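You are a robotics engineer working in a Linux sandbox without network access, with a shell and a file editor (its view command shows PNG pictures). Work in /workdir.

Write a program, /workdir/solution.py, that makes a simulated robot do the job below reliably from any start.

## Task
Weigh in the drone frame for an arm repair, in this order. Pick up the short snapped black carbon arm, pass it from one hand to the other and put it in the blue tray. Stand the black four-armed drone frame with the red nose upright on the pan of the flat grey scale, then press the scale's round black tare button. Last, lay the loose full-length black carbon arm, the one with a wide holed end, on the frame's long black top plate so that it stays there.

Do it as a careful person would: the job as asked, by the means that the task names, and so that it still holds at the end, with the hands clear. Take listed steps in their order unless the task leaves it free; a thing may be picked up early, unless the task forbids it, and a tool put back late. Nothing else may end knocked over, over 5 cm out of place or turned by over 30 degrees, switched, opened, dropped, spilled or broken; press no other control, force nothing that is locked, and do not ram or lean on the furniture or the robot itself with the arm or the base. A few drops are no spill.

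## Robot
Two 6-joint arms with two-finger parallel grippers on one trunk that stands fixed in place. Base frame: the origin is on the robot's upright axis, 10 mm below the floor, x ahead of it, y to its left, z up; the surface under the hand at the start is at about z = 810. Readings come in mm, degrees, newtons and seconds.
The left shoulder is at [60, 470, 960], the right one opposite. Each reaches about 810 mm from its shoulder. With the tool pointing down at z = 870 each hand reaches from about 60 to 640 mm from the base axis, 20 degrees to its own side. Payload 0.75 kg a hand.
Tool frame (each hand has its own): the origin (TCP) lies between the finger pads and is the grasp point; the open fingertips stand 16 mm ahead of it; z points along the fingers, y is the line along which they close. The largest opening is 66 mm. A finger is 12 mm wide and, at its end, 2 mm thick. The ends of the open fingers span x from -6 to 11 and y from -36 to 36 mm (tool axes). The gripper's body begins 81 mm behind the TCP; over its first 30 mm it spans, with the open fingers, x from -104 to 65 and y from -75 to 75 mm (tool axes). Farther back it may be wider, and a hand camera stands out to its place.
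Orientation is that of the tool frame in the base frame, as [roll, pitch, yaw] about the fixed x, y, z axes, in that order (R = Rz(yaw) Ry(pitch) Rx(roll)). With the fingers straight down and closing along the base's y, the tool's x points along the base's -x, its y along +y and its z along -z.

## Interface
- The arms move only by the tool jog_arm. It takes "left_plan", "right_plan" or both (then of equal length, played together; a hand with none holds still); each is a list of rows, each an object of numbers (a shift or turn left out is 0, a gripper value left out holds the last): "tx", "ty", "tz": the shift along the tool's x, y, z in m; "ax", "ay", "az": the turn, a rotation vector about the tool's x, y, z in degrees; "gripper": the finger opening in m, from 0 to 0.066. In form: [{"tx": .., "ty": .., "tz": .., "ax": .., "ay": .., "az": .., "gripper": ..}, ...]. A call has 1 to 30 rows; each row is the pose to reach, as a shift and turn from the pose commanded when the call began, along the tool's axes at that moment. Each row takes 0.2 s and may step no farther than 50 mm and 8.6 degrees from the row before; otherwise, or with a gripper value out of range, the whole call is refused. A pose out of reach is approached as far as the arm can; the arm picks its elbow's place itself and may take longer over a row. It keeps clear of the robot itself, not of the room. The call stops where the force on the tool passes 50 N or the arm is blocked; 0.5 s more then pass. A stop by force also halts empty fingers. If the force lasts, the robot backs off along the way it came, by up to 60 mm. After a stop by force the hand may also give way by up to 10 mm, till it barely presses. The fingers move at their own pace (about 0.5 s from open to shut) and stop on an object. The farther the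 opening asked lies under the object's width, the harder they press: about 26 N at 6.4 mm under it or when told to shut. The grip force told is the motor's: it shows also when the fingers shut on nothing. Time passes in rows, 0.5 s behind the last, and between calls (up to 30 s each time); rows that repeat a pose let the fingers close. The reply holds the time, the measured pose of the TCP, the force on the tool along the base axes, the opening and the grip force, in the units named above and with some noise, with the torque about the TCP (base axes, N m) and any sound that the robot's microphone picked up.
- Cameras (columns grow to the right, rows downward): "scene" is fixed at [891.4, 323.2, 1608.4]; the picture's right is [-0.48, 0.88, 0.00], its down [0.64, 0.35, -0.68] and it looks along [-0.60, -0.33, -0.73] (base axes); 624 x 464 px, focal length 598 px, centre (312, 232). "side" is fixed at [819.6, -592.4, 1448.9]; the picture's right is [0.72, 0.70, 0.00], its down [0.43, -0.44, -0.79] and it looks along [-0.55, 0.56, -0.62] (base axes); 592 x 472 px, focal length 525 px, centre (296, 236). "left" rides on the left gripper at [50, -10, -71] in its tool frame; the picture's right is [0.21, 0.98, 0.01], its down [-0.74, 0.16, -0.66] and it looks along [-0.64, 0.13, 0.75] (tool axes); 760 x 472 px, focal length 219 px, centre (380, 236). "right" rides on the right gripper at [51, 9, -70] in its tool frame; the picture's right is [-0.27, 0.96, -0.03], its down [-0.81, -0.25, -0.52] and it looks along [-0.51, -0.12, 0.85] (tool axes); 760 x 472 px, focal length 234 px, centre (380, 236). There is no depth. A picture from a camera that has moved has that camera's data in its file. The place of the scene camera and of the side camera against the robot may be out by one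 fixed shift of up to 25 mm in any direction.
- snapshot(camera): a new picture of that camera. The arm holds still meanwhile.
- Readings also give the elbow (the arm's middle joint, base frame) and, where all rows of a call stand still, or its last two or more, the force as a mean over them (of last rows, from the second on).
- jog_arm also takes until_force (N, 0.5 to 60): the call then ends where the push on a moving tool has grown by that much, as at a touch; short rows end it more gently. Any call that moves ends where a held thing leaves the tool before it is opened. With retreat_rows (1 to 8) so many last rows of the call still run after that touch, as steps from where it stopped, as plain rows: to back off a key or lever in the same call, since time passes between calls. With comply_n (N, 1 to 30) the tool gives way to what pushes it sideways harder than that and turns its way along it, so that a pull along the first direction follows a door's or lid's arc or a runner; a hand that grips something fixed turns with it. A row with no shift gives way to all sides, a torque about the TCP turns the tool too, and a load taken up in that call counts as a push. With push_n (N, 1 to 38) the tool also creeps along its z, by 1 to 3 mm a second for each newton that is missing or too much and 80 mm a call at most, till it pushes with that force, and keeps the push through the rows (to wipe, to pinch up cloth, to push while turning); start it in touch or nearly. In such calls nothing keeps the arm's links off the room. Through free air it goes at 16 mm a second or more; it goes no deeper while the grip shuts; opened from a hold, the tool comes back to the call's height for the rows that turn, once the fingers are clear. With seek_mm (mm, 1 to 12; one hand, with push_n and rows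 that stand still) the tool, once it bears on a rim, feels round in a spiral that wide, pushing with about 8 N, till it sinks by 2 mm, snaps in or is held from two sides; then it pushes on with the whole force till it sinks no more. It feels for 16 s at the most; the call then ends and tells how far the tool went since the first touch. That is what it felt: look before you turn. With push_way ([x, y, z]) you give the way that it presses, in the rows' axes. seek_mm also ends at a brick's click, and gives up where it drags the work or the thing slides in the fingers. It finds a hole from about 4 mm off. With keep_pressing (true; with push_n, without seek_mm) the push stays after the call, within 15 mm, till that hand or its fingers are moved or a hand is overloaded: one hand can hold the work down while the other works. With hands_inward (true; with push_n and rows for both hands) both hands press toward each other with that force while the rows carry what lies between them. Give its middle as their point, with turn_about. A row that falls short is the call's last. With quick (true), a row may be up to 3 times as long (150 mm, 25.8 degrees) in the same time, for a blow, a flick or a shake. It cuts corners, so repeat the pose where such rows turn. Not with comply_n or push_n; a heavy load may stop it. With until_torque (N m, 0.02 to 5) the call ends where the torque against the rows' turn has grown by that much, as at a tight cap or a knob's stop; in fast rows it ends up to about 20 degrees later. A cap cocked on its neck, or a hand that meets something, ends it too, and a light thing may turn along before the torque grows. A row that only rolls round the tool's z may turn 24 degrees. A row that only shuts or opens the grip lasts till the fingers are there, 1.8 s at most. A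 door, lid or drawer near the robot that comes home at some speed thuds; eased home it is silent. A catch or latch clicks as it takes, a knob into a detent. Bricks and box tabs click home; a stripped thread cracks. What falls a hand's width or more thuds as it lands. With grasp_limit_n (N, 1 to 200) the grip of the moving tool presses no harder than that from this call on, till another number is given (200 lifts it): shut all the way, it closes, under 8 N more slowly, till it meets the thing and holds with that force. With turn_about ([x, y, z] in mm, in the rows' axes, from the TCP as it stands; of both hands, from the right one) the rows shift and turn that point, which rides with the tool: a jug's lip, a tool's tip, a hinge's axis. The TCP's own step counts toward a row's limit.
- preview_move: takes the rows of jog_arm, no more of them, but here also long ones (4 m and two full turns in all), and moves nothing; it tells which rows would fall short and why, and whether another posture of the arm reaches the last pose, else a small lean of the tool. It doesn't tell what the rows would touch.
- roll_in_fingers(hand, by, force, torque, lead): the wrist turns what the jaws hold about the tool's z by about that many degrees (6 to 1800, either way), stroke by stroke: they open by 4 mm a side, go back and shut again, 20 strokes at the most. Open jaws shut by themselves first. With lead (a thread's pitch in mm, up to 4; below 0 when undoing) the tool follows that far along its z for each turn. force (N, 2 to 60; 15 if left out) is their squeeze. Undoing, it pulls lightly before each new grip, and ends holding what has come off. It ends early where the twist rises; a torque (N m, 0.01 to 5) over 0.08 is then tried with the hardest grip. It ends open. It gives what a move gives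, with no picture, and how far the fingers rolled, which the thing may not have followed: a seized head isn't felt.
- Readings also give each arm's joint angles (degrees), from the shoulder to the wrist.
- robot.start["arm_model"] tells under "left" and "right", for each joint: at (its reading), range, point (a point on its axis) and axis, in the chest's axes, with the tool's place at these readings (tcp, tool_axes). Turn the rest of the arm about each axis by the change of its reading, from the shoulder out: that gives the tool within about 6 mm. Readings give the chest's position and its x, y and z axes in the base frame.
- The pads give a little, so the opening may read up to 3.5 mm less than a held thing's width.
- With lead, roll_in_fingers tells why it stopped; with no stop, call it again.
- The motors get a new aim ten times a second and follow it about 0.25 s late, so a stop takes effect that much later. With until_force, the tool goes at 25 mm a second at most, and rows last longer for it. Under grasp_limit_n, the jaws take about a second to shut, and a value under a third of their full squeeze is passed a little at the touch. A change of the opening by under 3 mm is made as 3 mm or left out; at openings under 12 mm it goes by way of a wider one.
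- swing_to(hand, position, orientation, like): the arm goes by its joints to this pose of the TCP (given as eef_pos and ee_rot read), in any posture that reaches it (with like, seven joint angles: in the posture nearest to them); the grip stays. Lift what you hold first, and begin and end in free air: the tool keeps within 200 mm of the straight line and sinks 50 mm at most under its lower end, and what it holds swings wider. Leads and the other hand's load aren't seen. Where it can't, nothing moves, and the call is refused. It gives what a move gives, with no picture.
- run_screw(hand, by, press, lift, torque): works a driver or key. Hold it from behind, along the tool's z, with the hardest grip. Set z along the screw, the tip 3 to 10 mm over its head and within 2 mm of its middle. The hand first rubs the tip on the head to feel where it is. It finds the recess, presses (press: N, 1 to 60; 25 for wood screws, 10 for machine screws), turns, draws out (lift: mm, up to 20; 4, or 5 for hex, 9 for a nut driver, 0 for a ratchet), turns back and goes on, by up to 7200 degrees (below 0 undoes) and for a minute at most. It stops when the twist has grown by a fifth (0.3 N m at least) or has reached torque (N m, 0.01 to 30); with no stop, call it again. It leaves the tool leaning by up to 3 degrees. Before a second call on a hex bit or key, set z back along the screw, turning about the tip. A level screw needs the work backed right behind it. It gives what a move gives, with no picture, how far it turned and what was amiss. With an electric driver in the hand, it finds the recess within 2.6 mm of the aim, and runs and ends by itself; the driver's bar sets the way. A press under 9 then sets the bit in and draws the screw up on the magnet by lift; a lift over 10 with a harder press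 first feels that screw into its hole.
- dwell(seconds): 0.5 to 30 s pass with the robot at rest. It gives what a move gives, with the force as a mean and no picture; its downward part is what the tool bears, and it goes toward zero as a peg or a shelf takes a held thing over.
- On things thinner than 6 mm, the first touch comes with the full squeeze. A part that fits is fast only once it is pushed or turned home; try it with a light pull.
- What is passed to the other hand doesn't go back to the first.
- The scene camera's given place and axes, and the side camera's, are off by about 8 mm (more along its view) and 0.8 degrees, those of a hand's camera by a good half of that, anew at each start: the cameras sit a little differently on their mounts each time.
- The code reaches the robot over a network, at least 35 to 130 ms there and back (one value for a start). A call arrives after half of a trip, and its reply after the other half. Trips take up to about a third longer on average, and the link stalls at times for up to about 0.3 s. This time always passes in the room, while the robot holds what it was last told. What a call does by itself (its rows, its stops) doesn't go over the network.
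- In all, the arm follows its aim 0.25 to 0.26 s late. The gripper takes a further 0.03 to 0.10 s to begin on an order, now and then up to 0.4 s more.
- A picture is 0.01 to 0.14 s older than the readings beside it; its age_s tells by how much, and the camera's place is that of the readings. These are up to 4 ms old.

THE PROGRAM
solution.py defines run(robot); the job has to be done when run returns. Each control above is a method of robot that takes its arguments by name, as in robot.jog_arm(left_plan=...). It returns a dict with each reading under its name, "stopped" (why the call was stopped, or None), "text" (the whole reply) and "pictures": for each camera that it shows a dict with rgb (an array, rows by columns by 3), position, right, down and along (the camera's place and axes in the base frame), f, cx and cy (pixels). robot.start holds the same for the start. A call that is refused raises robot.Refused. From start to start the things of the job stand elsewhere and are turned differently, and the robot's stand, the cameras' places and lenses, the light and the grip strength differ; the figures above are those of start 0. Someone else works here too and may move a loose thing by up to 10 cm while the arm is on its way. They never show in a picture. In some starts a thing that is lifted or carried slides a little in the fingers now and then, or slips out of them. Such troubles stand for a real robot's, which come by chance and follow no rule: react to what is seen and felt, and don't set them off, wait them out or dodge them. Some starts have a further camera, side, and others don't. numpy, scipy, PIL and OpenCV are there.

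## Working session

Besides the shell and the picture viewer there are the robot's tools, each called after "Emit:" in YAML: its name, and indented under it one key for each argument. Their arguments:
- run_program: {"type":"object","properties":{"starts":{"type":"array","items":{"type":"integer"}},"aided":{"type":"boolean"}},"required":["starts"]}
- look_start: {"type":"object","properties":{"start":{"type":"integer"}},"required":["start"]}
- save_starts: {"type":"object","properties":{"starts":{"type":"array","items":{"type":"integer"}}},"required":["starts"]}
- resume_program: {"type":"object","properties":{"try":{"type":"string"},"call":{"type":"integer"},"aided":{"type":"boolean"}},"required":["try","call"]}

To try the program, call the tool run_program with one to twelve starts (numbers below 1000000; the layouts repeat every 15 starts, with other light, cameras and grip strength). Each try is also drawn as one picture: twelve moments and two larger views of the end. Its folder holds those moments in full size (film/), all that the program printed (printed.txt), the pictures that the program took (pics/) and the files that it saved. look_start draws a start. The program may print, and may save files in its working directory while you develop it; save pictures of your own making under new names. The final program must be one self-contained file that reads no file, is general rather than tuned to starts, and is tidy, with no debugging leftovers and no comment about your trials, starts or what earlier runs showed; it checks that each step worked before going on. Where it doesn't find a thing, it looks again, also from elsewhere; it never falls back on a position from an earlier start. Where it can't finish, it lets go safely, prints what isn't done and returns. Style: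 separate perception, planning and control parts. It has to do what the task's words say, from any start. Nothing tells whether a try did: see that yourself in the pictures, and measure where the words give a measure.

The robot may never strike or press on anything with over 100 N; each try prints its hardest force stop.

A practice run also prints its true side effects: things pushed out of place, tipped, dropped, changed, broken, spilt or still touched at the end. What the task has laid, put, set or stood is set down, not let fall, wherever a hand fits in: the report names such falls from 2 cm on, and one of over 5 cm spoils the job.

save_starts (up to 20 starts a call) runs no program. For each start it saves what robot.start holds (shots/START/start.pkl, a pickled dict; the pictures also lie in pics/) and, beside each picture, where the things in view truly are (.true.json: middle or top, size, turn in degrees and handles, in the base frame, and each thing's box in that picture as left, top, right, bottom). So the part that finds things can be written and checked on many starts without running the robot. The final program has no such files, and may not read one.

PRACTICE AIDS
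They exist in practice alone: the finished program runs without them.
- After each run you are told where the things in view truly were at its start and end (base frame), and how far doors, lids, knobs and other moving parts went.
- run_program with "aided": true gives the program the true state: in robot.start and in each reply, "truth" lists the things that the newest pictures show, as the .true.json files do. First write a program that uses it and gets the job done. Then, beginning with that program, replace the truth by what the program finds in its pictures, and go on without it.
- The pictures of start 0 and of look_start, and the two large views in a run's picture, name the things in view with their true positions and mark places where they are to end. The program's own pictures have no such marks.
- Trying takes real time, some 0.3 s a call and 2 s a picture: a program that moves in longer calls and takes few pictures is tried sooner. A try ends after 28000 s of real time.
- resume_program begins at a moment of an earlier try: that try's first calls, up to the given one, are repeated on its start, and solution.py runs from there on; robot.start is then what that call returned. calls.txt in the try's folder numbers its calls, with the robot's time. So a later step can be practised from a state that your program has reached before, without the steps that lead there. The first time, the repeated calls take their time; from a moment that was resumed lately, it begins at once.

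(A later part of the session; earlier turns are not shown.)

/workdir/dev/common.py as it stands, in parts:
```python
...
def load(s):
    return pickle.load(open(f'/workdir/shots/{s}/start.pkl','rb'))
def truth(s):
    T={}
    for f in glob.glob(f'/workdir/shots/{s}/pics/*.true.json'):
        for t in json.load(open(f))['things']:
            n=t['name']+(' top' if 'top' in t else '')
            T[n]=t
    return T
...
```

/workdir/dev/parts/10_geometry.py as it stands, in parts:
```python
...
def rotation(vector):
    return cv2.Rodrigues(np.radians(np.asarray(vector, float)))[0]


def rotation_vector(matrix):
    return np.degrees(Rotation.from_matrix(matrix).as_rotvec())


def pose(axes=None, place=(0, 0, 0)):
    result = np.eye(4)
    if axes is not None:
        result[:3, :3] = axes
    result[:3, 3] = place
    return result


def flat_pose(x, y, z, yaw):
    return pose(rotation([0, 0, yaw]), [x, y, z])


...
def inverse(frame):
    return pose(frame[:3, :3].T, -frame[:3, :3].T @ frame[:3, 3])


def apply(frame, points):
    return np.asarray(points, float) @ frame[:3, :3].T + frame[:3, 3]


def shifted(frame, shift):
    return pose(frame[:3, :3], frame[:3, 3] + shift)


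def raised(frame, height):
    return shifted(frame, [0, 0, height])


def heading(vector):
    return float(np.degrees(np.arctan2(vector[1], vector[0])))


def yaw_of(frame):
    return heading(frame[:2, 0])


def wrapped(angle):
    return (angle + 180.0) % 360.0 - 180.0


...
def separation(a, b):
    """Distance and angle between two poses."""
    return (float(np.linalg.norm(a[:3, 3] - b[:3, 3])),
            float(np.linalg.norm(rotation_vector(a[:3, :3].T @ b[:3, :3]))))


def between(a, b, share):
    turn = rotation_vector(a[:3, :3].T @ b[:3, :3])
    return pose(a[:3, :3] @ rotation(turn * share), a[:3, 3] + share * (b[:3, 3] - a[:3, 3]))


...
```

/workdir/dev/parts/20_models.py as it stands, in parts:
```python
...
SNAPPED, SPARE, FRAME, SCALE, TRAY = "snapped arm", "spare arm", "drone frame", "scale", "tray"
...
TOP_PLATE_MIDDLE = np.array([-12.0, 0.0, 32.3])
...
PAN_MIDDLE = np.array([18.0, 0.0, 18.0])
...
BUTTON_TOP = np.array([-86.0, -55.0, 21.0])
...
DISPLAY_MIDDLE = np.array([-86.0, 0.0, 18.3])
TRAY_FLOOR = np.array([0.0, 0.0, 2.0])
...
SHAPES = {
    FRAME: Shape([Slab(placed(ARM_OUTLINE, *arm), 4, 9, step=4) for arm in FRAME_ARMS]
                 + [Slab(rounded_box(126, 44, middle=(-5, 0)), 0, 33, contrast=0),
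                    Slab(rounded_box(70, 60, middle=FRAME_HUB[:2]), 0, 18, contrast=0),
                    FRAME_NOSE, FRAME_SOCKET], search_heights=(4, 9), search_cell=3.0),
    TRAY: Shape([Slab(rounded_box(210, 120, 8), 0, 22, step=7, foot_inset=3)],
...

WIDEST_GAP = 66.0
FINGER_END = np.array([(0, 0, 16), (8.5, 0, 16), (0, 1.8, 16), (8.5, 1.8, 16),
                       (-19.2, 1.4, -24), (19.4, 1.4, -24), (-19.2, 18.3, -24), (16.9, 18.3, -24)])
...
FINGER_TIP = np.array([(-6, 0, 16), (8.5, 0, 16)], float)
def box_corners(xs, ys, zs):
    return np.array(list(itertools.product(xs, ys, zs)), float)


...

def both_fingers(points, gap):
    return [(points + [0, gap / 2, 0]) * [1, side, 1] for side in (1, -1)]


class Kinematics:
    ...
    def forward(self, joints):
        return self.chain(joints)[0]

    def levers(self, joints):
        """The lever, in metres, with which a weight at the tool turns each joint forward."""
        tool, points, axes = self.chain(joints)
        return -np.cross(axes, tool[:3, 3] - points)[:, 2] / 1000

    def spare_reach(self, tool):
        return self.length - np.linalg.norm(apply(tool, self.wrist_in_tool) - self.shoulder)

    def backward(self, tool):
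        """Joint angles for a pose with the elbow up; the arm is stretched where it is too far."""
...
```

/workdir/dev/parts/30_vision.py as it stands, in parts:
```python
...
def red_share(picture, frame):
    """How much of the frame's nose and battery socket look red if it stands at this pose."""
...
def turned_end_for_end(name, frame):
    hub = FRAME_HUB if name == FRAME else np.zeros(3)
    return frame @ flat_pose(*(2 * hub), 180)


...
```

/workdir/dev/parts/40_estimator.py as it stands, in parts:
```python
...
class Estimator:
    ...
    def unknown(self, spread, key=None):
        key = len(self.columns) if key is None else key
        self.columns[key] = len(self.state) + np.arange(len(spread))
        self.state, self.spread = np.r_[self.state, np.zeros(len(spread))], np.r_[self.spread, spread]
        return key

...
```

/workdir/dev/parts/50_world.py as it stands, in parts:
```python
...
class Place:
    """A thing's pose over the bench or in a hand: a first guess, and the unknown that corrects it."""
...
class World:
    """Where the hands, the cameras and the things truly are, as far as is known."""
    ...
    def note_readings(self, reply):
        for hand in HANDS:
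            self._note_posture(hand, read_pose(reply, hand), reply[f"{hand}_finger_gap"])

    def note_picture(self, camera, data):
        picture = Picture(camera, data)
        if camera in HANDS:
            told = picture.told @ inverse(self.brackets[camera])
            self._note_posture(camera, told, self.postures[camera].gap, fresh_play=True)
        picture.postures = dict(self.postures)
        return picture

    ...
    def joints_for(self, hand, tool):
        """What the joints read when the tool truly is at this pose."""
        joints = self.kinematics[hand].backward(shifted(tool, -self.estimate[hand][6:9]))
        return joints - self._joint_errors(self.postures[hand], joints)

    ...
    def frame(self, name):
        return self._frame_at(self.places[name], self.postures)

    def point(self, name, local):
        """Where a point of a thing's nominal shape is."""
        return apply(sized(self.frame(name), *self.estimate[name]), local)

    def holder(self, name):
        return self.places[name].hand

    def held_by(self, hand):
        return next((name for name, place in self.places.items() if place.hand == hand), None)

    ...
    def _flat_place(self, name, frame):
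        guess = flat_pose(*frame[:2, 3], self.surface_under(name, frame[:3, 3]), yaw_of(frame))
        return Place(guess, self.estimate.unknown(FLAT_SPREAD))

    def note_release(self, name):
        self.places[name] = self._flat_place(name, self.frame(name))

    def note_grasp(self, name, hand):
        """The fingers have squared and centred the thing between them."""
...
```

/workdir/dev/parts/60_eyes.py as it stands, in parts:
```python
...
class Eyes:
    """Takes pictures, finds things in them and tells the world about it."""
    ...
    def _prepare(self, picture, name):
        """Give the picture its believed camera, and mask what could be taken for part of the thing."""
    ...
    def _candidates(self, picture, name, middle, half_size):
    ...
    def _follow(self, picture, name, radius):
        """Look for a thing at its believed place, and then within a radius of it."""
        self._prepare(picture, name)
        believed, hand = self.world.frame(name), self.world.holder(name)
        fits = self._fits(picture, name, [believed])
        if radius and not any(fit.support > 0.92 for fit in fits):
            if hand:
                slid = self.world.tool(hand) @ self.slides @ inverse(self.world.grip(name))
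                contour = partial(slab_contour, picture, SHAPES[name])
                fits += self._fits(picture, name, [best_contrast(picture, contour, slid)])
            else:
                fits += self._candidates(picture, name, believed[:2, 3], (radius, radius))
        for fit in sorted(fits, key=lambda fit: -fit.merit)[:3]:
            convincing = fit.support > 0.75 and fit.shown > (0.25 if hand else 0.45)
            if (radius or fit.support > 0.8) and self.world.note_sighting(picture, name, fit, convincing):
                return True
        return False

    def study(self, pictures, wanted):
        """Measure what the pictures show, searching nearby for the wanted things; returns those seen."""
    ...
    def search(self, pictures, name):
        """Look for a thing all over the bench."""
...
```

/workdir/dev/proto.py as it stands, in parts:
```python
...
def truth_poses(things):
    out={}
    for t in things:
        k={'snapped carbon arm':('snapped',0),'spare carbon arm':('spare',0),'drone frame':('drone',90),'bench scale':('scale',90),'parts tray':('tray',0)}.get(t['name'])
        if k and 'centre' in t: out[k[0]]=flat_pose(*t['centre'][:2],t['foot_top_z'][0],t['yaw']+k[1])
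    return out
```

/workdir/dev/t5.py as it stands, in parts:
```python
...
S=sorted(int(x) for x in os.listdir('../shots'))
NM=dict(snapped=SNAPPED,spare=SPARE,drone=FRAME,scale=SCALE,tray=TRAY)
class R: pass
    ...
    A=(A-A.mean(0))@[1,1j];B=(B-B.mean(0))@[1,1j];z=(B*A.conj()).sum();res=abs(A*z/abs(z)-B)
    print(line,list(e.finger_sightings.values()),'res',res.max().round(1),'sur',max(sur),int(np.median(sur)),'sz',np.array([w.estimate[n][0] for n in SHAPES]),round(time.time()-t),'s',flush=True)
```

```bash
cd /workdir/dev; sed -i "s/'res',res.max().round(1)/'res',res.max().round(1),[(n,round(wrapped(yaw_of(w.frame(n))-yaw_of(W[n])))) for n in W if n!=TRAY and abs(wrapped(yaw_of(w.frame(n))-yaw_of(W[n])))>5]/" t5.py; (python3 t5.py 0 20 > o1.txt &  python3 t5.py 20 40 > o2.txt; wait); cat o1.txt o2.txt | cut -c1-110
```

```text
0  sc:rrcpn si:rrcpn ri:rrcpn le:-rcp- [1, 1] res 1.6 [] sur 13 1 sz [ 1.2 -0.5 -0.3  0.7 -1.4] 8 s
1  sc:rrcpn si:rrcpn ri:rrcpn le:-rcpn [1, 1] res 1.4 [] sur 17 1 sz [ 1.3 -0.1 -0.2  1.1 -1.3] 9 s
2  sc:rrcpn si:rrcpn ri:----n le:r-cp- [1, 1] res 16.1 [('drone frame', 180)] sur 122 2 sz [ 1.5 -0.8  0.5  1.
3  sc:rrcpn si:rrcpn ri:r-cpn le:rrcpn [1, 1] res 0.5 [] sur 33 1 sz [ 1.1  0.4  0.2  0.6 -1.8] 9 s
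4  sc:rrcpn si:rrcpn ri:r-cpn le:rrcp- [1, 1] res 0.5 [] sur 19 1 sz [ 0.9  0.5 -0.   0.6 -1.9] 9 s
5  sc:rrcpn si:rrcpn ri:---pn le:rrcp- [1, 1] res 16.0 [('drone frame', 180)] sur 32 2 sz [ 1.4 -0.3  0.7  1.2
6  sc:rrcpn si:rrcpn ri:--cpn le:rrcpn [1, 1] res 1.0 [] sur 62 1 sz [ 1.1 -0.  -0.3  1.2 -1.4] 8 s
7  sc:rrcpn si:rrcpn ri:r-cpn le:rrcp- [1, 1] res 1.8 [] sur 23 2 sz [ 1.2 -1.1 -0.1  1.1 -1.9] 9 s
8  sc:rrcpn si:rrcpn ri:rrcpn le:rrc-n [1, 1] res 2.5 [] sur 158 2 sz [ 1.4 -0.1  0.3  1.3 -1.6] 9 s
9  sc:rrcpn si:rrcpn ri:---pn le:rrcpn [1, 1] res 14.8 [('drone frame', 180)] sur 8 1 sz [ 0.5  0.2 -0.1  0.1 
10  sc:rrcpn si:rrcpn ri:r-cpn le:rrc-n [1, 1] res 2.8 [] sur 6 1 sz [ 1.3  0.4  0.6  0.8 -4.1] 8 s
11  sc:rrcpn si:rrcpn ri:r-cpn le:rrcpn [1, 1] res 15.1 [('drone frame', -180)] sur 38 2 sz [ 1.3  0.2  0.4  0
12  sc:rrcpn si:rrcpn ri:r-cpn le:rrcpn [1, 1] res 15.4 [('drone frame', -180)] sur 27 1 sz [ 1.2 -0.3 -0.5  0
13  sc:rrcpn si:rrcpn ri:--c-n le:rrcpn [1, 1] res 14.5 [('drone frame', -179)] sur 112 2 sz [ 1.6  0.2 -0.2  
14  sc:rrcpn si:rrcpn ri:r-cpn le:rrcpn [1, 1] res 15.1 [('drone frame', 180)] sur 19 1 sz [ 1.1  0.7 -0.1  0.
15  sc:rrcpn si:rrcpn ri:rrcpn le:rrcp- [1, 1] res 14.8 [('drone frame', -179)] sur 6 1 sz [ 1.  -0.1 -0.8  0.
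16  sc:rrcpn si:rrcpn ri:rrcp- le:rrcpn [1, 1] res 1.3 [] sur 43 2 sz [ 1.3 -1.2 -0.4  0.8 -1.3] 9 s
17  sc:rrcpn si:rrcpn ri:r-cpn le:r-cp- [1, 1] res 1.9 [] sur 56 1 sz [ 1.5 -0.7  0.4  1.1 -2.3] 9 s
18  sc:rrcpn si:rrcpn ri:-rcpn le:rrcp- [1, 1] res 1.7 [] sur 30 2 sz [ 1.4  0.   0.4  1.1 -2.2] 9 s
19  sc:rrcpn si:rrcpn ri:rrcpn le:rrcpn [1, 1] res 15.7 [('drone frame', 179)] sur 27 1 sz [ 1.4  1.1  0.4  0.
20  sc:rrcpn si:rrcpn ri:----n le:rrcpn [1, 1] res 2.9 [] sur 54 2 sz [ 1.4  0.1  0.6  1.2 -1.4] 9 s
21  sc:rrcpn si:rrcpn ri:rrcpn le:rrcpn [1, 1] res 1.2 [] sur 23 2 sz [ 1.1 -0.3 -0.1  0.9 -2.3] 9 s
22  sc:rrcpn si:rrcpn ri:rrcpn le:rrcp- [1, 1] res 15.1 [('drone frame', 180)] sur 14 1 sz [ 1.7  0.6  0.3  1.
23  sc:rrcpn si:rrcpn ri:rrcpn le:rrcpn [1, 1] res 14.6 [('drone frame', -180)] sur 54 2 sz [ 1.  -0.4  0.3  0
24  sc:rrcpn si:rrc-n ri:---pn le:rrcp- [1, 1] res 1.2 [] sur 12 2 sz [ 1.2  0.1 -0.3  0.4 -2.4] 9 s
25  sc:rrcpn si:rrcpn ri:r-cpn le:rrcp- [1, 1] res 2.4 [] sur 31 1 sz [ 1.5  0.2  0.   1.2 -1.9] 9 s
26  sc:rrcpn si:rrcpn ri:rrcpn le:-rc-- [1, 1] res 1.6 [] sur 14 2 sz [ 0.8  0.3 -0.6  0.4 -2.6] 8 s
27  sc:rrcpn si:rrcpn ri:rrcpn le:rrcp- [1, 1] res 14.9 [('drone frame', -179)] sur 20 1 sz [ 1.   1.1  0.2  0
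28  sc:rrcpn si:rrcpn ri:----n le:rrcpn [1, 1] res 16.5 [('drone frame', -180)] sur 94 1 sz [ 1.2  0.2 -0.4  0
29  sc:rrcpn si:rrcpn ri:r-cpn le:rrcpn [1, 1] res 1.7 [] sur 10 1 sz [ 1.1 -0.6 -0.5  0.8 -1.8] 9 s
1030  sc:rrcpn si:rrcpn ri:--cpn le:rrcpn [1, 1] res 3.4 [] sur 20 1 sz [ 1.5 -0.1  0.2  1.4 -3.6] 8 s
1031  sc:rrcpn si:rrcpn ri:r-cpn le:rrc-- [1, 1] res 14.2 [('drone frame', 180)] sur 46 1 sz [ 1.  -0.3 -0.2  
20032  sc:rrcpn si:rrcpn ri:-rcpn le:rrcp- [1, 1] res 15.4 [('drone frame', 180)] sur 13 1 sz [ 1.4  0.3  0.2 
20033  sc:rrcpn si:rrcpn ri:-rcpn le:rrcpn [1, 1] res 0.9 [] sur 23 2 sz [ 1.  -0.2 -0.4  0.4 -2.7] 9 s
300034  sc:rrcpn si:rrcpn ri:rrcpn le:rrcpn [1, 1] res 0.8 [] sur 11 1 sz [ 0.9  0.2 -0.2  0.4 -2.1] 8 s
300035  sc:rrcpn si:rrcpn ri:-rcpn le:rrcp- [1, 1] res 2.0 [] sur 40 1 sz [ 1.3  0.2 -0.5  1.1 -3.4] 9 s
777036  sc:rrcpn si:rrcpn ri:r-cpn le:rrcp- [1, 1] res 3.0 [] sur 81 3 sz [ 2.2 -1.8  0.6  1.3 -2.7] 10 s
777037  sc:rrcpn si:rrcpn ri:rrcpn le:rrc-n [1, 1] res 15.1 [('drone frame', 180)] sur 25 1 sz [ 1.4  0.3 -0.1
999038  sc:rrcpn si:rrcpn ri:-rcpn le:rrcpn [1, 1] res 1.3 [] sur 36 2 sz [ 1.1  0.1 -0.3  0.3 -3.4] 9 s
999039  sc:rrcpn si:rrcpn ri:--cpn le:rrcpn [1, 1] res 12.2 [('drone frame', 180)] sur 15 1 sz [ 0.8 -0.1 -0.4
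```

```bash
cd /workdir/dev; grep -n "red_share" parts/*.py; cat > t6.py <<'E'
exec(open('t5.py').read().split('for s in S')[0])
for s in (2,5,9):
    r=R(); r.start=st=load(s); W={NM[k]:v for k,v in truth_poses(truth(s).values()).items()}
    w=World(st); e=Eyes(r,w); pics={c:w.note_picture(c,d) for c,d in st['pictures'].items()}
    for c in e.fixed:
        e._prepare(pics[c],FRAME)
        for f in e._candidates(pics[c],FRAME,WORK_MIDDLE,WORK_HALF_SIZE): print(s,c,f.frame[:3,3],round(yaw_of(f.frame)),round(yaw_of(W[FRAME])),f.support,f.shown,red_share(pics[c],f.frame),red_share(pics[c],turned_end_for_end(FRAME,f.frame)))
E
python3 t6.py
```

```text
parts/30_vision.py:225:def red_share(picture, frame):
parts/30_vision.py:249:    if name == FRAME and red_share(picture, turned_end_for_end(name, frame)) > red_share(picture, frame) + 0.1:
2 scene [632.9  23.  816.8] 9 9 0.9835938066252872 1.0 1.02233676975945 0.4288742385045481
2 side [641.5  43.  823.4] 9 9 0.980277243753533 1.0 0.8447889490935848 0.3176202685983755
5 scene [641.1 115.8 819. ] 10 10 0.9863441953851858 1.0 1.031830529637066 0.42190669371196754
5 side [639.7 134.2 809.1] 9 10 0.9795676203517362 1.0 0.8572741255668085 0.28002306478511424
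9 scene [582.6   7.7 799.3] 5 5 0.9824625151732623 1.0 0.8529688840145667 0.23807471264367816
9 side [604.4  15.4 814.5] 4 5 0.9791945610024257 1.0 1.1104761904761906 0.520065127861316
```

```bash
cd /workdir/dev; cat > t6.py <<'E'
exec(open('t5.py').read().split('for s in S')[0])
_n=World.note_sighting
def ns(self,p,n,f,m):
    ok=_n(self,p,n,f,m)
    if n==FRAME: print(' ',p.name,ok,round(yaw_of(f.frame)),round(f.support,2),round(f.shown,2),round(red_share(p,f.frame),2),round(red_share(p,turned_end_for_end(n,f.frame)),2),'->',round(yaw_of(self.frame(n))))
    return ok
World.note_sighting=ns
for s in (2,5,9):
    r=R(); r.start=st=load(s); print(s)
    w=World(st); e=Eyes(r,w); pics={c:w.note_picture(c,d) for c,d in st['pictures'].items()}
    for n in SHAPES: e.search([pics[c] for c in e.fixed],n)
    for c in e.fixed+list(HANDS): e.study([pics[c]],SHAPES)
E
python3 t6.py
```

```text
2
  side True 9 0.98 1.0 0.84 0.32 -> 9
  scene True 9 0.98 1.0 1.05 0.51 -> 9
  side True 9 0.98 1.0 0.86 0.35 -> 9
  left True -172 0.98 0.53 0.24 0.19 -> -172
5
  scene True 10 0.99 1.0 1.03 0.42 -> 10
  scene True 10 0.99 1.0 1.06 0.43 -> 10
  side True 10 0.98 1.0 0.9 0.32 -> 10
  left True -167 0.98 0.52 0.24 0.26 -> -167
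9
  side True 4 0.98 1.0 1.11 0.52 -> 4
  scene True 5 0.98 1.0 0.85 0.25 -> 5
  side True 5 0.98 1.0 1.11 0.52 -> 5
  left True -177 0.98 0.51 0.2 0.17 -> -177
```

```bash
cd /workdir/dev; python3 - <<'E'
p='/workdir/dev/parts/60_eyes.py'; s=open(p).read()
s=s.replace('''        for fit in sorted(fits, key=lambda fit: -fit.merit)[:3]:
''','''        fits.sort(key=lambda fit: 0.05 * (separation(fit.frame, believed)[1] > 90) - fit.merit)
        for fit in fits[:3]:
''')
open(p,'w').write(s)
E
cat > parts/70_planning.py <<'E'
# ======================================================================
# Planning
# ======================================================================

UPRIGHT = np.diag([1.0, -1.0, -1.0])
CARRY_HEIGHT = 42.0
OUT_OF_REACH = 1000.0
GIVER_LEAN, TAKER_LEAN = 30.0, 40.0


class Trouble(Exception):
    """A step did not work out as planned."""


@dataclass
class Option:
    cost: float
    pose: np.ndarray
    hand: str = None


def cheapest(options, what):
    best = min(options, key=lambda option: option.cost)
    if best.cost >= OUT_OF_REACH:
        raise Trouble(f"{what} is out of reach")
    return best


def pinch(point, turn, lean=0.0, roll=0.0):
    """The tool's pose with its fingertips down on a point. A positive lean lifts the camera's side."""
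    axes = rotation([0, 0, turn]) @ rotation([roll, 0, 0]) @ UPRIGHT @ rotation([0, lean, 0])
    tips = FINGER_TIP @ axes.T
    return pose(axes, np.subtract(point, [*tips.mean(axis=0)[:2], tips[:, 2].min()]))


def end_grip(end, lean, roll=0.0, depth=0.0):
    """A grip near one end of the snapped arm, leaning away from the other, which stays free."""
    return pinch([-22.0 if end < 0 else 20.0, 0, -depth], 0 if end < 0 else 180, lean, roll)


def giving_grips():
    return [Option(0.5 * abs(roll), end_grip(end, GIVER_LEAN, roll)) for end in (-1, 1) for roll in (0, -7, 7, -14, 14)]


def middle_grips(name):
    return [Option(0.08 * abs(lean) + 0.5 * abs(roll) + 0.1 * abs(offset),
                   pinch(BALANCE_POINT[name] + [offset, 0, 0], turn, lean, roll))
            for turn in (0, 180) for lean in (0, -15, 15, -30) for roll in (0, -7, 7, -14, 14) for offset in (0, -15)]


def plate_grips():
    """Grips on the two long edges of the frame's top plate."""
    return [Option(0.002 * lean ** 2 + 0.3 * abs(skew) + 0.4 * abs(roll) - 0.05 * station,
                   pinch([station, 0, 17], turn + skew, lean, roll))
            for turn in (180, 0) for station in (-10, -26) for lean in (0, -20, -30, -38, -45)
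            for skew, roll in ((0, 0), (6, 0), (-6, 0), (12, -7), (-12, 7), (12, 7), (-12, -7))]


class Planner:
    """Chooses hands, grips and goals by how easily the arms reach them and how clear the hands stay."""

    def __init__(self, world):
        self.world = world

    def strain(self, hand, tool):
        kinematics = self.world.kinematics[hand]
        _, shoulder, elbow, roll, pitch, twist = self.world.joints_for(hand, tool)
        reach = kinematics.spare_reach(shifted(tool, -self.world.estimate[hand][6:9]))
        margins = np.array([(reach - 5) / 2, elbow - 22, 2 * (kinematics.limits[1, 1] - 1.5 - shoulder), pitch - 12,
                            kinematics.limits[4, 1] - 5 - pitch, (130 - abs(roll)) / 2,
                            (kinematics.limits[5, 1] - 6 - abs(twist)) / 2])
        return OUT_OF_REACH if margins.min() < 0 else float(4 * np.exp(-margins / 8).sum())

    def crowding(self, hand, tool, gap, ignored):
        """How deeply the fingers and the hand's body come into the margins around other things."""
        points = np.vstack([HAND_CORNERS, *both_fingers(FINGER_END, gap)])
        points = apply(tool, points)
        total = np.maximum(self.world.bench + 25 - points[:len(HAND_CORNERS), 2], 0).max() / 5
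        for name in self.world.places.keys() - {*ignored}:
            local = apply(inverse(self.world.frame(name)), points)
            for slab in SHAPES[name].slabs:
                for x, y, z in local[local[:, 2] < slab.high + 6]:
                    inside = cv2.pointPolygonTest(slab.outline.astype(np.float32), (x, y), True)
                    if name == TRAY:
                        inside = 3 - abs(inside)
                    total += max(0.0, min(inside, slab.high - z) + 6)
        return total

    def cost(self, hand, tool, gap, ignored):
        """The cost of working at a pose and lifting from it."""
        strain = self.strain(hand, tool)
        if strain < OUT_OF_REACH:
            strain = max(strain, self.strain(hand, raised(tool, 25))) + self.crowding(hand, tool, gap, ignored)
        return strain

    def goal(self, name, hand, grip, goals):
        """The best of the poses in which a thing held like this could be set down."""
        return min((Option(goal.cost + self.cost(hand, goal.pose @ grip, OPEN_GAP[name], [name, BEARER[name]]),
                           goal.pose, hand) for goal in goals), key=lambda option: option.cost)

    def grip(self, name, hands, grips, goals=None):
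        """The best hand and grip to pick a thing up with, and to set it down at one of the goals."""
        frame = self.world.frame(name)
        options = sorted((Option(grip.cost + self.cost(hand, frame @ grip.pose, OPEN_GAP[name], [name]), grip.pose, hand)
                          for hand in hands for grip in grips), key=lambda option: option.cost)
        shortlist = [option for hand in hands for option in [option for option in options if option.hand == hand][:8]]
        for option in shortlist:
            if goals and option.cost < OUT_OF_REACH:
                option.cost += self.goal(name, option.hand, option.pose, goals).cost
        return cheapest(shortlist, f"the {name}")

    def taking_grip(self):
        """The other hand's grip on the free end of the snapped arm."""
        return end_grip(-np.sign(self.world.grip(SNAPPED)[0, 3]), TAKER_LEAN, depth=5.0)

    def meeting(self):
        """Where to hold the snapped arm out: in reach of both hands, and over a light, empty ground."""
        giver = self.world.holder(SNAPPED)
        grips = {giver: self.world.grip(SNAPPED), OTHER_HAND[giver]: self.taking_grip()}
        dark = np.vstack([self.world.point(name, SHAPES[name].corners) for name in (SPARE, FRAME)]
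                         + [self.world.point(SCALE, [BUTTON_TOP, DISPLAY_MIDDLE])])
        options = []
        for x, y, yaw in itertools.product(range(360, 481, 30), range(-120, 121, 30), (70, 90, 110, 250, 270, 290)):
            frame = flat_pose(x, y, self.world.bench + CARRY_HEIGHT + 5, yaw)
            room = np.linalg.norm(apply(inverse(frame), dark)[:, :2] * [0.6, 1], axis=1).min()
            strain = sum(self.strain(hand, frame @ grip) for hand, grip in grips.items())
            own_side = (frame @ grips[giver])[1, 2] * self.world.kinematics[giver].shoulder[1] < 0
            options.append(Option(strain + 0.15 * max(0.0, 65 - room) + 0.002 * abs(x - 420) if own_side else OUT_OF_REACH,
                                  frame))
        return cheapest(options, "a place for the hands to meet").pose

    def _over(self, bearer, point, turn, local=(0, 0, 0), tilt=0.0):
        """The pose of a thing whose point `local` lies on a point of another."""
        axes = rotation([0, 0, yaw_of(self.world.frame(bearer)) + turn]) @ rotation([0, tilt, 0])
        return pose(axes, self.world.point(bearer, point) - axes @ local)

    def tray_goals(self):
        return [Option(0.03 * abs(offset) + 3 * np.sin(np.radians(turn)) ** 2, self._over(TRAY, TRAY_FLOOR + [offset, 0, 0], turn))
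                for offset in (0, -30, 30) for turn in range(0, 360, 30)]

    def pan_goals(self):
        """Poses of the frame on the pan that leave the tare button free."""
        button = self.world.point(SCALE, BUTTON_TOP)
        outline = np.vstack([slab.top for slab in SHAPES[FRAME].slabs])
        goals = []
        for turn in range(0, 360, 15):
            frame = self._over(SCALE, PAN_MIDDLE, turn)
            room = np.linalg.norm((apply(frame, outline) - button)[:, :2], axis=1).min()
            change = abs(wrapped(yaw_of(frame) - yaw_of(self.world.frame(FRAME))))
            goals.append(Option(0.4 * max(0.0, 42 - room) + 0.02 * change, frame))
        return goals

    def plate_goals(self):
        """Poses of the spare arm across the top plate, balanced on its middle and clear of nose and socket."""
        return [Option(0.04 * abs(skew), self._over(FRAME, TOP_PLATE_MIDDLE, side + skew, BALANCE_POINT[SPARE] / 2))
                for side in (90, -90) for skew in range(-45, 46, 15)]

    def press(self):
        button = self.world.point(SCALE, BUTTON_TOP)
        poses = [(lean, pinch(button, turn, lean)) for turn in range(0, 360, 20) for lean in (0, -15, -30)]
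        return cheapest((Option(0.2 * abs(lean) + self.cost(hand, tool, 0.0, [SCALE])
                                + 0.01 * np.linalg.norm(button - self.world.kinematics[hand].shoulder), tool, hand)
                         for hand in HANDS for lean, tool in poses), "the tare button")

    def lookout(self, hand, x, y):
        """A high pose from which a hand's camera overlooks the bench ahead of it."""
        shoulder = self.world.kinematics[hand].shoulder
        return pinch([x, y, self.world.bench + 190], heading(shoulder[:2] - [x, y]))

    def rest(self, hand):
        return self.lookout(hand, 300.0, 0.78 * self.world.kinematics[hand].shoulder[1])


E
cat > parts/80_control.py <<'E'
# ======================================================================
# Control
# ======================================================================

ROW_SHIFT, ROW_TURN, ROWS_PER_CALL = 48.0, 8.3, 21
# Friction and weight leave each joint off its command by an angle that depends on the way it last
# moved. At the shoulder this grows with the lever of the tool, in degrees per metre.
LAG_ONWARD = np.array([-0.16, -0.52, -0.1, -0.15, -0.25, -0.15])
LAG_BACK = np.array([0.16, 0.84, 1.0, 0.2, 0.25, 0.17])
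LAG_PER_LEVER = np.array([0, 1.5, 0, 0, 0, 0])


class Arm:
    """Moves one soft arm so that its tool truly gets to the poses asked for."""

    def __init__(self, robot, world, hand):
        self.robot, self.world, self.hand = robot, world, hand
        self.kinematics = world.kinematics[hand]
        self.commanded = world.postures[hand].told
        self.lag_error = np.zeros(6)
        self.held_gap = 0.0

    @property
    def tool(self):
        return self.world.tool(self.hand)

    @property
    def joints(self):
        return self.world.postures[self.hand].joints

    @property
    def gap(self):
        return self.world.postures[self.hand].gap

    def _commands(self, path):
        """Poses to command for a path, led by one that takes up the joints' slack; and which joints move."""
        last = self.joints
        lag = last - self.kinematics.backward(self.commanded)
        commands = []
        for tool in path:
            joints = self.world.joints_for(self.hand, tool)
            weight = LAG_PER_LEVER * self.kinematics.levers(joints)[1]
            moving = np.abs(joints - last) > 0.06
            needed = np.where(joints > last, LAG_ONWARD + weight, LAG_BACK + 2 * weight) + self.lag_error
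            needed = np.where(moving, needed, lag)
            if not commands and np.abs(needed - lag).max() > 0.6:
                commands.append(self.kinematics.forward(last - 0.8 * needed - 0.2 * lag))
            last, lag = np.where(moving, joints, last), needed
            commands.append(self.kinematics.forward(np.clip(last - lag, *self.kinematics.limits.T)))
        return commands, np.abs(last - self.joints) > 0.06

    def _send(self, commands, gaps=None, **options):
        """Play commanded poses; returns whether the robot stopped short at a touch."""
        steps = [(self.commanded, None)]
        for command, gap in zip(commands, np.broadcast_to(gaps, len(commands))):
            last = steps[-1][0]
            count = int(max(np.divide(separation(last, command), (ROW_SHIFT, ROW_TURN)))) + 1
            steps += [(between(last, command, (k + 1) / count), gap) for k in range(count)]
        for first in range(1, len(steps), ROWS_PER_CALL):
            batch = steps[first:first + ROWS_PER_CALL]
            before = self.world.postures[self.hand].told
            try:
                reply = self.robot.jog_arm(**{f"{self.hand}_plan": [self._row(*step) for step in batch]}, **options)
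            except self.robot.Refused as refusal:
                raise Trouble(f"a move was refused: {refusal}") from None
            self.world.note_readings(reply)
            if reply["stopped"]:
                self.commanded = self.world.postures[self.hand].told @ inverse(before) @ self.commanded
            else:
                self.commanded = batch[-1][0]
            self._check_load()
            if reply["stopped"]:
                if "until_force" not in options:
                    raise Trouble(f"the {self.hand} arm was stopped: {reply['stopped']}")
                return True
        return False

    def _row(self, command, gap):
        change = inverse(self.commanded) @ command
        row = dict(zip(("tx", "ty", "tz", "ax", "ay", "az"), [*change[:3, 3] / 1000, *rotation_vector(change[:3, :3])]))
        if gap is not None:
            row["gripper"] = np.clip(gap, 0, WIDEST_GAP) / 1000
        return {key: float(value) for key, value in row.items()}

    def _check_load(self):
        name = self.world.held_by(self.hand)
        if name and self.gap < 0.3 * self.held_gap:
            self.world.note_release(name)
            raise Trouble(f"the {name} slipped out of the {self.hand} hand")

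    def _follow(self, path, gap=None):
        """Go along a path in free air, and learn from where the joints come to rest."""
        commands, moved = self._commands(path)
        self._send([*commands, commands[-1]], gap)
        miss = self.joints - self.world.joints_for(self.hand, path[-1])
        self.lag_error += moved * np.clip(miss, -1.5, 1.5)

    @staticmethod
    def _shares(distance, angle, step):
        count = int(1.5 * max(distance / step, angle / ROW_TURN)) + 2
        return (1 - np.cos(np.linspace(0, np.pi, count + 1)[1:])) / 2

    def move(self, target, gap=None, within=None):
        """Go straight to a pose and, if a tolerance is given, correct until the tool is that near."""
        for _ in range(4 if within else 1):
            start = self.tool
            if within and np.less(separation(start, target), (within, 1.5)).all():
                break
            self._follow([between(start, target, share) for share in self._shares(*separation(start, target), 25)], gap)

    def travel(self, target, height, gap=None):
        """Go to a pose by the joints, with the tool no lower on the way than a height."""
        if self.tool[2, 3] < height - 10:
            self.move(raised(self.tool, height - self.tool[2, 3]))
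        start, end = self.tool, raised(target, max(0.0, height - target[2, 3]))
        shift = self.world.estimate[self.hand][6:9]
        first, last = (self.kinematics.backward(shifted(tool, -shift)) for tool in (start, end))
        path = []
        for share in self._shares(separation(start, end)[0], np.abs(last - first).max(), 45):
            tool = shifted(self.kinematics.forward(first + share * (last - first)), shift)
            path.append(raised(tool, start[2, 3] + share * (end[2, 3] - start[2, 3]) - tool[2, 3]))
        self._follow(path, gap)
        if end[2, 3] > target[2, 3]:
            self.move(target)

    def _push(self, target, force):
        start = self.tool
        count = int(separation(start, target)[0] / 3) + 1
        commands, _ = self._commands([between(start, target, (k + 1) / count) for k in range(count)])
        return self._send(commands, until_force=force)

    def touch_down(self, target, force=4.0):
        """Lower the tool from just over a pose until it bears on something; returns how far over the pose that is."""
        self.move(raised(target, 6))
        for _ in range(4):
            before = self.tool[2, 3] - target[2, 3]
            stopped = self._push(raised(target, before - 13), force)
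            height = self.tool[2, 3] - target[2, 3]
            if (stopped and height < 1.5) or before - height < (0.5 if stopped else 8):
                if not stopped:
                    self._send([raised(self.commanded, 12 - (before - height))])
                return height
        raise Trouble(f"the {self.hand} hand felt nothing under it")

    def set_gap(self, gap):
        """Open or shut the fingers gently."""
        gaps = [*np.linspace(self.gap, gap, int(abs(gap - self.gap) / 7) + 2)[1:], gap, gap]
        self._send([self.commanded] * len(gaps), gaps)

    def grasp(self, name):
        self.set_gap(0.0)
        narrowest, widest = GRIPPED_WIDTH[name]
        if not narrowest < self.gap < widest:
            gap = self.gap
            self.set_gap(OPEN_GAP[name])
            raise Trouble(f"the {self.hand} hand shut to {gap:.0f} mm and so missed the {name}")
        self.held_gap = self.gap
        self.world.note_grasp(name, self.hand)

    def release(self):
        name = self.world.held_by(self.hand)
        if name:
            self.world.note_release(name)
        self.set_gap(min(self.gap + 18, WIDEST_GAP))


E
python3 - <<'E'
p='/workdir/dev/parts/20_models.py'; s=open(p).read()
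s=s.replace('''WIDEST_GAP = 66.0
''','''BEARER = {SNAPPED: None, FRAME: SCALE, SPARE: FRAME}
BALANCE_POINT = {SNAPPED: np.array([-3.0, 0.0, 0.0]), SPARE: np.array([8.0, 0.0, 0.0])}

WIDEST_GAP = 66.0
OPEN_GAP = {SNAPPED: 34.0, SPARE: 34.0, FRAME: WIDEST_GAP}
GRIPPED_WIDTH = {SNAPPED: (6, 19), SPARE: (6, 19), FRAME: (25, 52)}
''')
s=s.replace('''

def both_fingers''','''
HAND_CORNERS = np.vstack([box_corners([-104], (-25, 0, 25), [-81]), box_corners((-40, 20), (-75, 75), [-81]),
                          box_corners([68], (-20, 20), [-64])])


def both_fingers''')
open(p,'w').write(s)
E
cat > t7.py <<'E'
exec(open('t5.py').read().split('for s in S')[0].replace('[0-6]','[0-7]'))
for s in S[int(sys.argv[1]):int(sys.argv[2])]:
    st=load(s); W={NM[k]:v for k,v in truth_poses(truth(s).values()).items()}; t=time.time()
    w=World(st); w.estimate.state[w.estimate.columns['bench']]=W[SCALE][2,3]-BENCH_GUESS
    for n in W: w.places[n]=w._flat_place(n,W[n])
    P=Planner(w); line=f'{s:2d} '
    def d(o):
        z=o.pose[:3,2]; x=o.pose[:3,0]; y=o.pose[:3,1]
        return f'{o.hand[0]} c{o.cost:4.1f} l{np.degrees(np.arcsin(x[2])):3.0f} r{np.degrees(np.arcsin(y[2])):3.0f} t{heading(x):4.0f}'
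    try:
        o=P.grip(SNAPPED,['right'],giving_grips()); line+='sn '+d(o)
        old=w.places[SNAPPED]; w.places[SNAPPED]=Place(inverse(o.pose),w.estimate.unknown(HELD_SPREAD),'right')
        M=P.meeting(); line+=f' meet {M[0,3]:.0f},{M[1,3]:.0f},{yaw_of(M):.0f}'; g=P.goal(SNAPPED,'left',end_grip(-np.sign(o.pose[0,3]),30),P.tray_goals()); line+=f' tray {g.cost:.1f}'
        w.places[SNAPPED]=old
    except Trouble as e: line+=str(e)
    for n,gr,go in [(FRAME,plate_grips(),P.pan_goals),(SPARE,middle_grips(SPARE),P.plate_goals)]:
        try:
            o=P.grip(n,HANDS,gr,go()); g=P.goal(n,o.hand,o.pose,go()); line+=f' | {n[:2]} '+d(o)+f' y{yaw_of(g.pose):4.0f}'
            w.places[n]=w._flat_place(n,g.pose)
        except Trouble as e: line+=' | '+str(e); w.places[n]=w._flat_place(n,go()[0].pose)
        if n==FRAME: line+=' | b '+d(P.press())
    print(line,round(time.time()-t),flush=True)
E
python3 t7.py 0 15
```

```text
 0 sn r c 0.0 l 30 r  0 t 180 meet 420,-30,-90 tray 0.7 | dr r c 5.1 l-38 r  0 t 180 y -13 | b r c 4.7 l  0 r  0 t-120 | sp r c 0.5 l  0 r  0 t 180 y  77 1
 1 sn r c 0.0 l 30 r  0 t 180 meet 420,-30,-90 tray 0.0 | dr r c 5.5 l-38 r  0 t 180 y   3 | b r c 4.7 l  0 r  0 t-120 | sp r c 0.4 l  0 r  0 t   0 y -87 1
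 2 sn r c 0.0 l 30 r  0 t 180 meet 450,30,-90 tray 0.0 | dr l c13.2 l-45 r  0 t 174 y   8 | b r c 5.5 l  0 r  0 t -80 | sp r c 4.0 l-15 r  0 t   0 y-112 1
 3 sn r c 0.0 l 30 r  0 t   0 meet 450,30,90 tray 0.5 | dr l c 7.0 l-45 r  0 t 180 y   1 | b l c 5.3 l  0 r  0 t 120 | sp l c 6.7 l  0 r  7 t 180 y -89 1
 4 sn r c 0.1 l 30 r  0 t   0 meet 420,-30,90 tray 0.0 | dr r c 7.3 l-45 r  0 t 180 y -16 | b r c 5.0 l  0 r  0 t-120 | sp r c 0.9 l  0 r  0 t   0 y-106 1
 5 sn r c 0.2 l 30 r  0 t 180 meet 420,-30,-90 tray 0.1 | dr l c 4.9 l-38 r  0 t 180 y   7 | b l c 5.0 l  0 r  0 t 120 | sp l c 0.5 l  0 r  0 t   0 y  97 1
 6 sn r c 0.1 l 30 r  0 t   0 meet 420,-30,90 tray 0.1 | dr r c 5.2 l-38 r  0 t 180 y   0 | b r c 4.4 l  0 r  0 t-120 | sp r c 0.2 l  0 r  0 t   0 y -90 1
 7 sn r c 0.0 l 30 r  0 t   0 meet 420,-30,90 tray 1.2 | dr r c 4.6 l-38 r  0 t 180 y  -3 | b r c 4.5 l  0 r  0 t-120 | sp r c 0.2 l  0 r  0 t   0 y -93 1
 8 sn r c 0.0 l 30 r  0 t   0 meet 420,-30,90 tray 0.8 | dr r c 6.9 l-45 r  0 t 180 y   7 | b r c 4.9 l  0 r  0 t-120 | sp r c 1.5 l-15 r  0 t   0 y -83 1
 9 sn r c 0.2 l 30 r  0 t 180 meet 420,-30,-90 tray 0.0 | dr l c 7.9 l-45 r  0 t 180 y  -7 | b r c 5.3 l  0 r  0 t-100 | sp r c 1.7 l-15 r  0 t   0 y -97 1
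10 sn r c 0.1 l 30 r  0 t 180 meet 420,-30,-90 tray 0.0 | dr l c 6.5 l-38 r  0 t 180 y  22 | b l c 5.7 l  0 r  0 t  60 | the spare arm is out of reach 1
11 sn r c 0.0 l 30 r  0 t 180 meet 420,-30,-90 tray 0.1 | dr r c 7.9 l-45 r  0 t 180 y   8 | b r c 5.0 l  0 r  0 t-120 | sp r c 1.6 l-15 r  0 t   0 y -82 1
12 sn r c 0.0 l 30 r  0 t   0 meet 360,60,90 tray 0.0 | dr l c 5.3 l-38 r  0 t 180 y   5 | b l c 5.2 l  0 r  0 t 120 | sp l c 3.0 l-30 r  0 t   0 y  95 1
13 sn r c 0.2 l 30 r  0 t   0 meet 420,-30,90 tray 0.0 | dr l c 1.9 l-20 r  0 t 180 y   5 | b l c 4.2 l  0 r  0 t 140 | sp l c 0.2 l  0 r  0 t   0 y  95 1
14 sn r c 0.0 l 30 r  0 t 180 meet 420,-30,-90 tray 0.0 | dr l c10.3 l-45 r  0 t 174 y  29 | b l c 5.1 l  0 r  0 t 120 | sp r c 4.9 l-15 r  0 t   0 y-106 1
```

```bash
cd /workdir/dev; cat > t6.py <<'E'
exec(open('t5.py').read().split('for s in S')[0])
for s in range(15):
    W=truth_poses(truth(s).values())
    print(s,' '.join(f'{k[:2]}({W[k][0,3]:.0f},{W[k][1,3]:.0f},{yaw_of(W[k]):.0f})' for k in ['snapped','spare','drone','scale','tray']))
E
python3 t6.py
```

```text
0 sn(350,-341,-14) sp(417,-196,-4) dr(657,-129,-4) sc(422,-72,-13) tr(435,277,164)
1 sn(464,-353,90) sp(351,-289,-79) dr(639,-67,7) sc(395,-50,3) tr(350,311,87)
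2 sn(486,-221,-71) sp(445,-93,156) dr(645,50,9) sc(398,51,8) tr(298,339,-62)
3 sn(383,-183,146) sp(340,-74,-150) dr(646,87,6) sc(400,89,1) tr(449,319,167)
4 sn(384,-343,-164) sp(351,-198,-142) dr(662,-87,-2) sc(420,-44,-16) tr(470,282,-132)
5 sn(508,-183,125) sp(303,-38,116) dr(646,134,10) sc(405,132,7) tr(391,303,0)
6 sn(444,-294,156) sp(365,-237,164) dr(658,-100,7) sc(412,-86,0) tr(458,184,-160)
7 sn(334,-367,-177) sp(456,-351,-67) dr(636,-91,5) sc(386,-63,-3) tr(394,184,-49)
8 sn(299,-217,-74) sp(374,-340,-76) dr(603,-22,2) sc(365,8,7) tr(435,219,-6)
9 sn(402,-283,30) sp(274,-223,-79) dr(590,24,5) sc(348,44,-7) tr(332,363,-142)
10 sn(334,-119,-72) sp(487,-180,29) dr(637,96,9) sc(397,98,22) tr(373,441,139)
11 sn(448,-289,-61) sp(300,-146,138) dr(610,-10,4) sc(364,18,8) tr(396,327,9)
12 sn(358,-243,-87) sp(438,-80,119) dr(600,55,2) sc(356,78,5) tr(409,412,31)
13 sn(341,28,102) sp(458,93,170) dr(633,232,9) sc(393,235,5) tr(295,445,-87)
14 sn(417,-336,-54) sp(388,-148,-12) dr(630,30,2) sc(390,65,-16) tr(337,367,-91)
```

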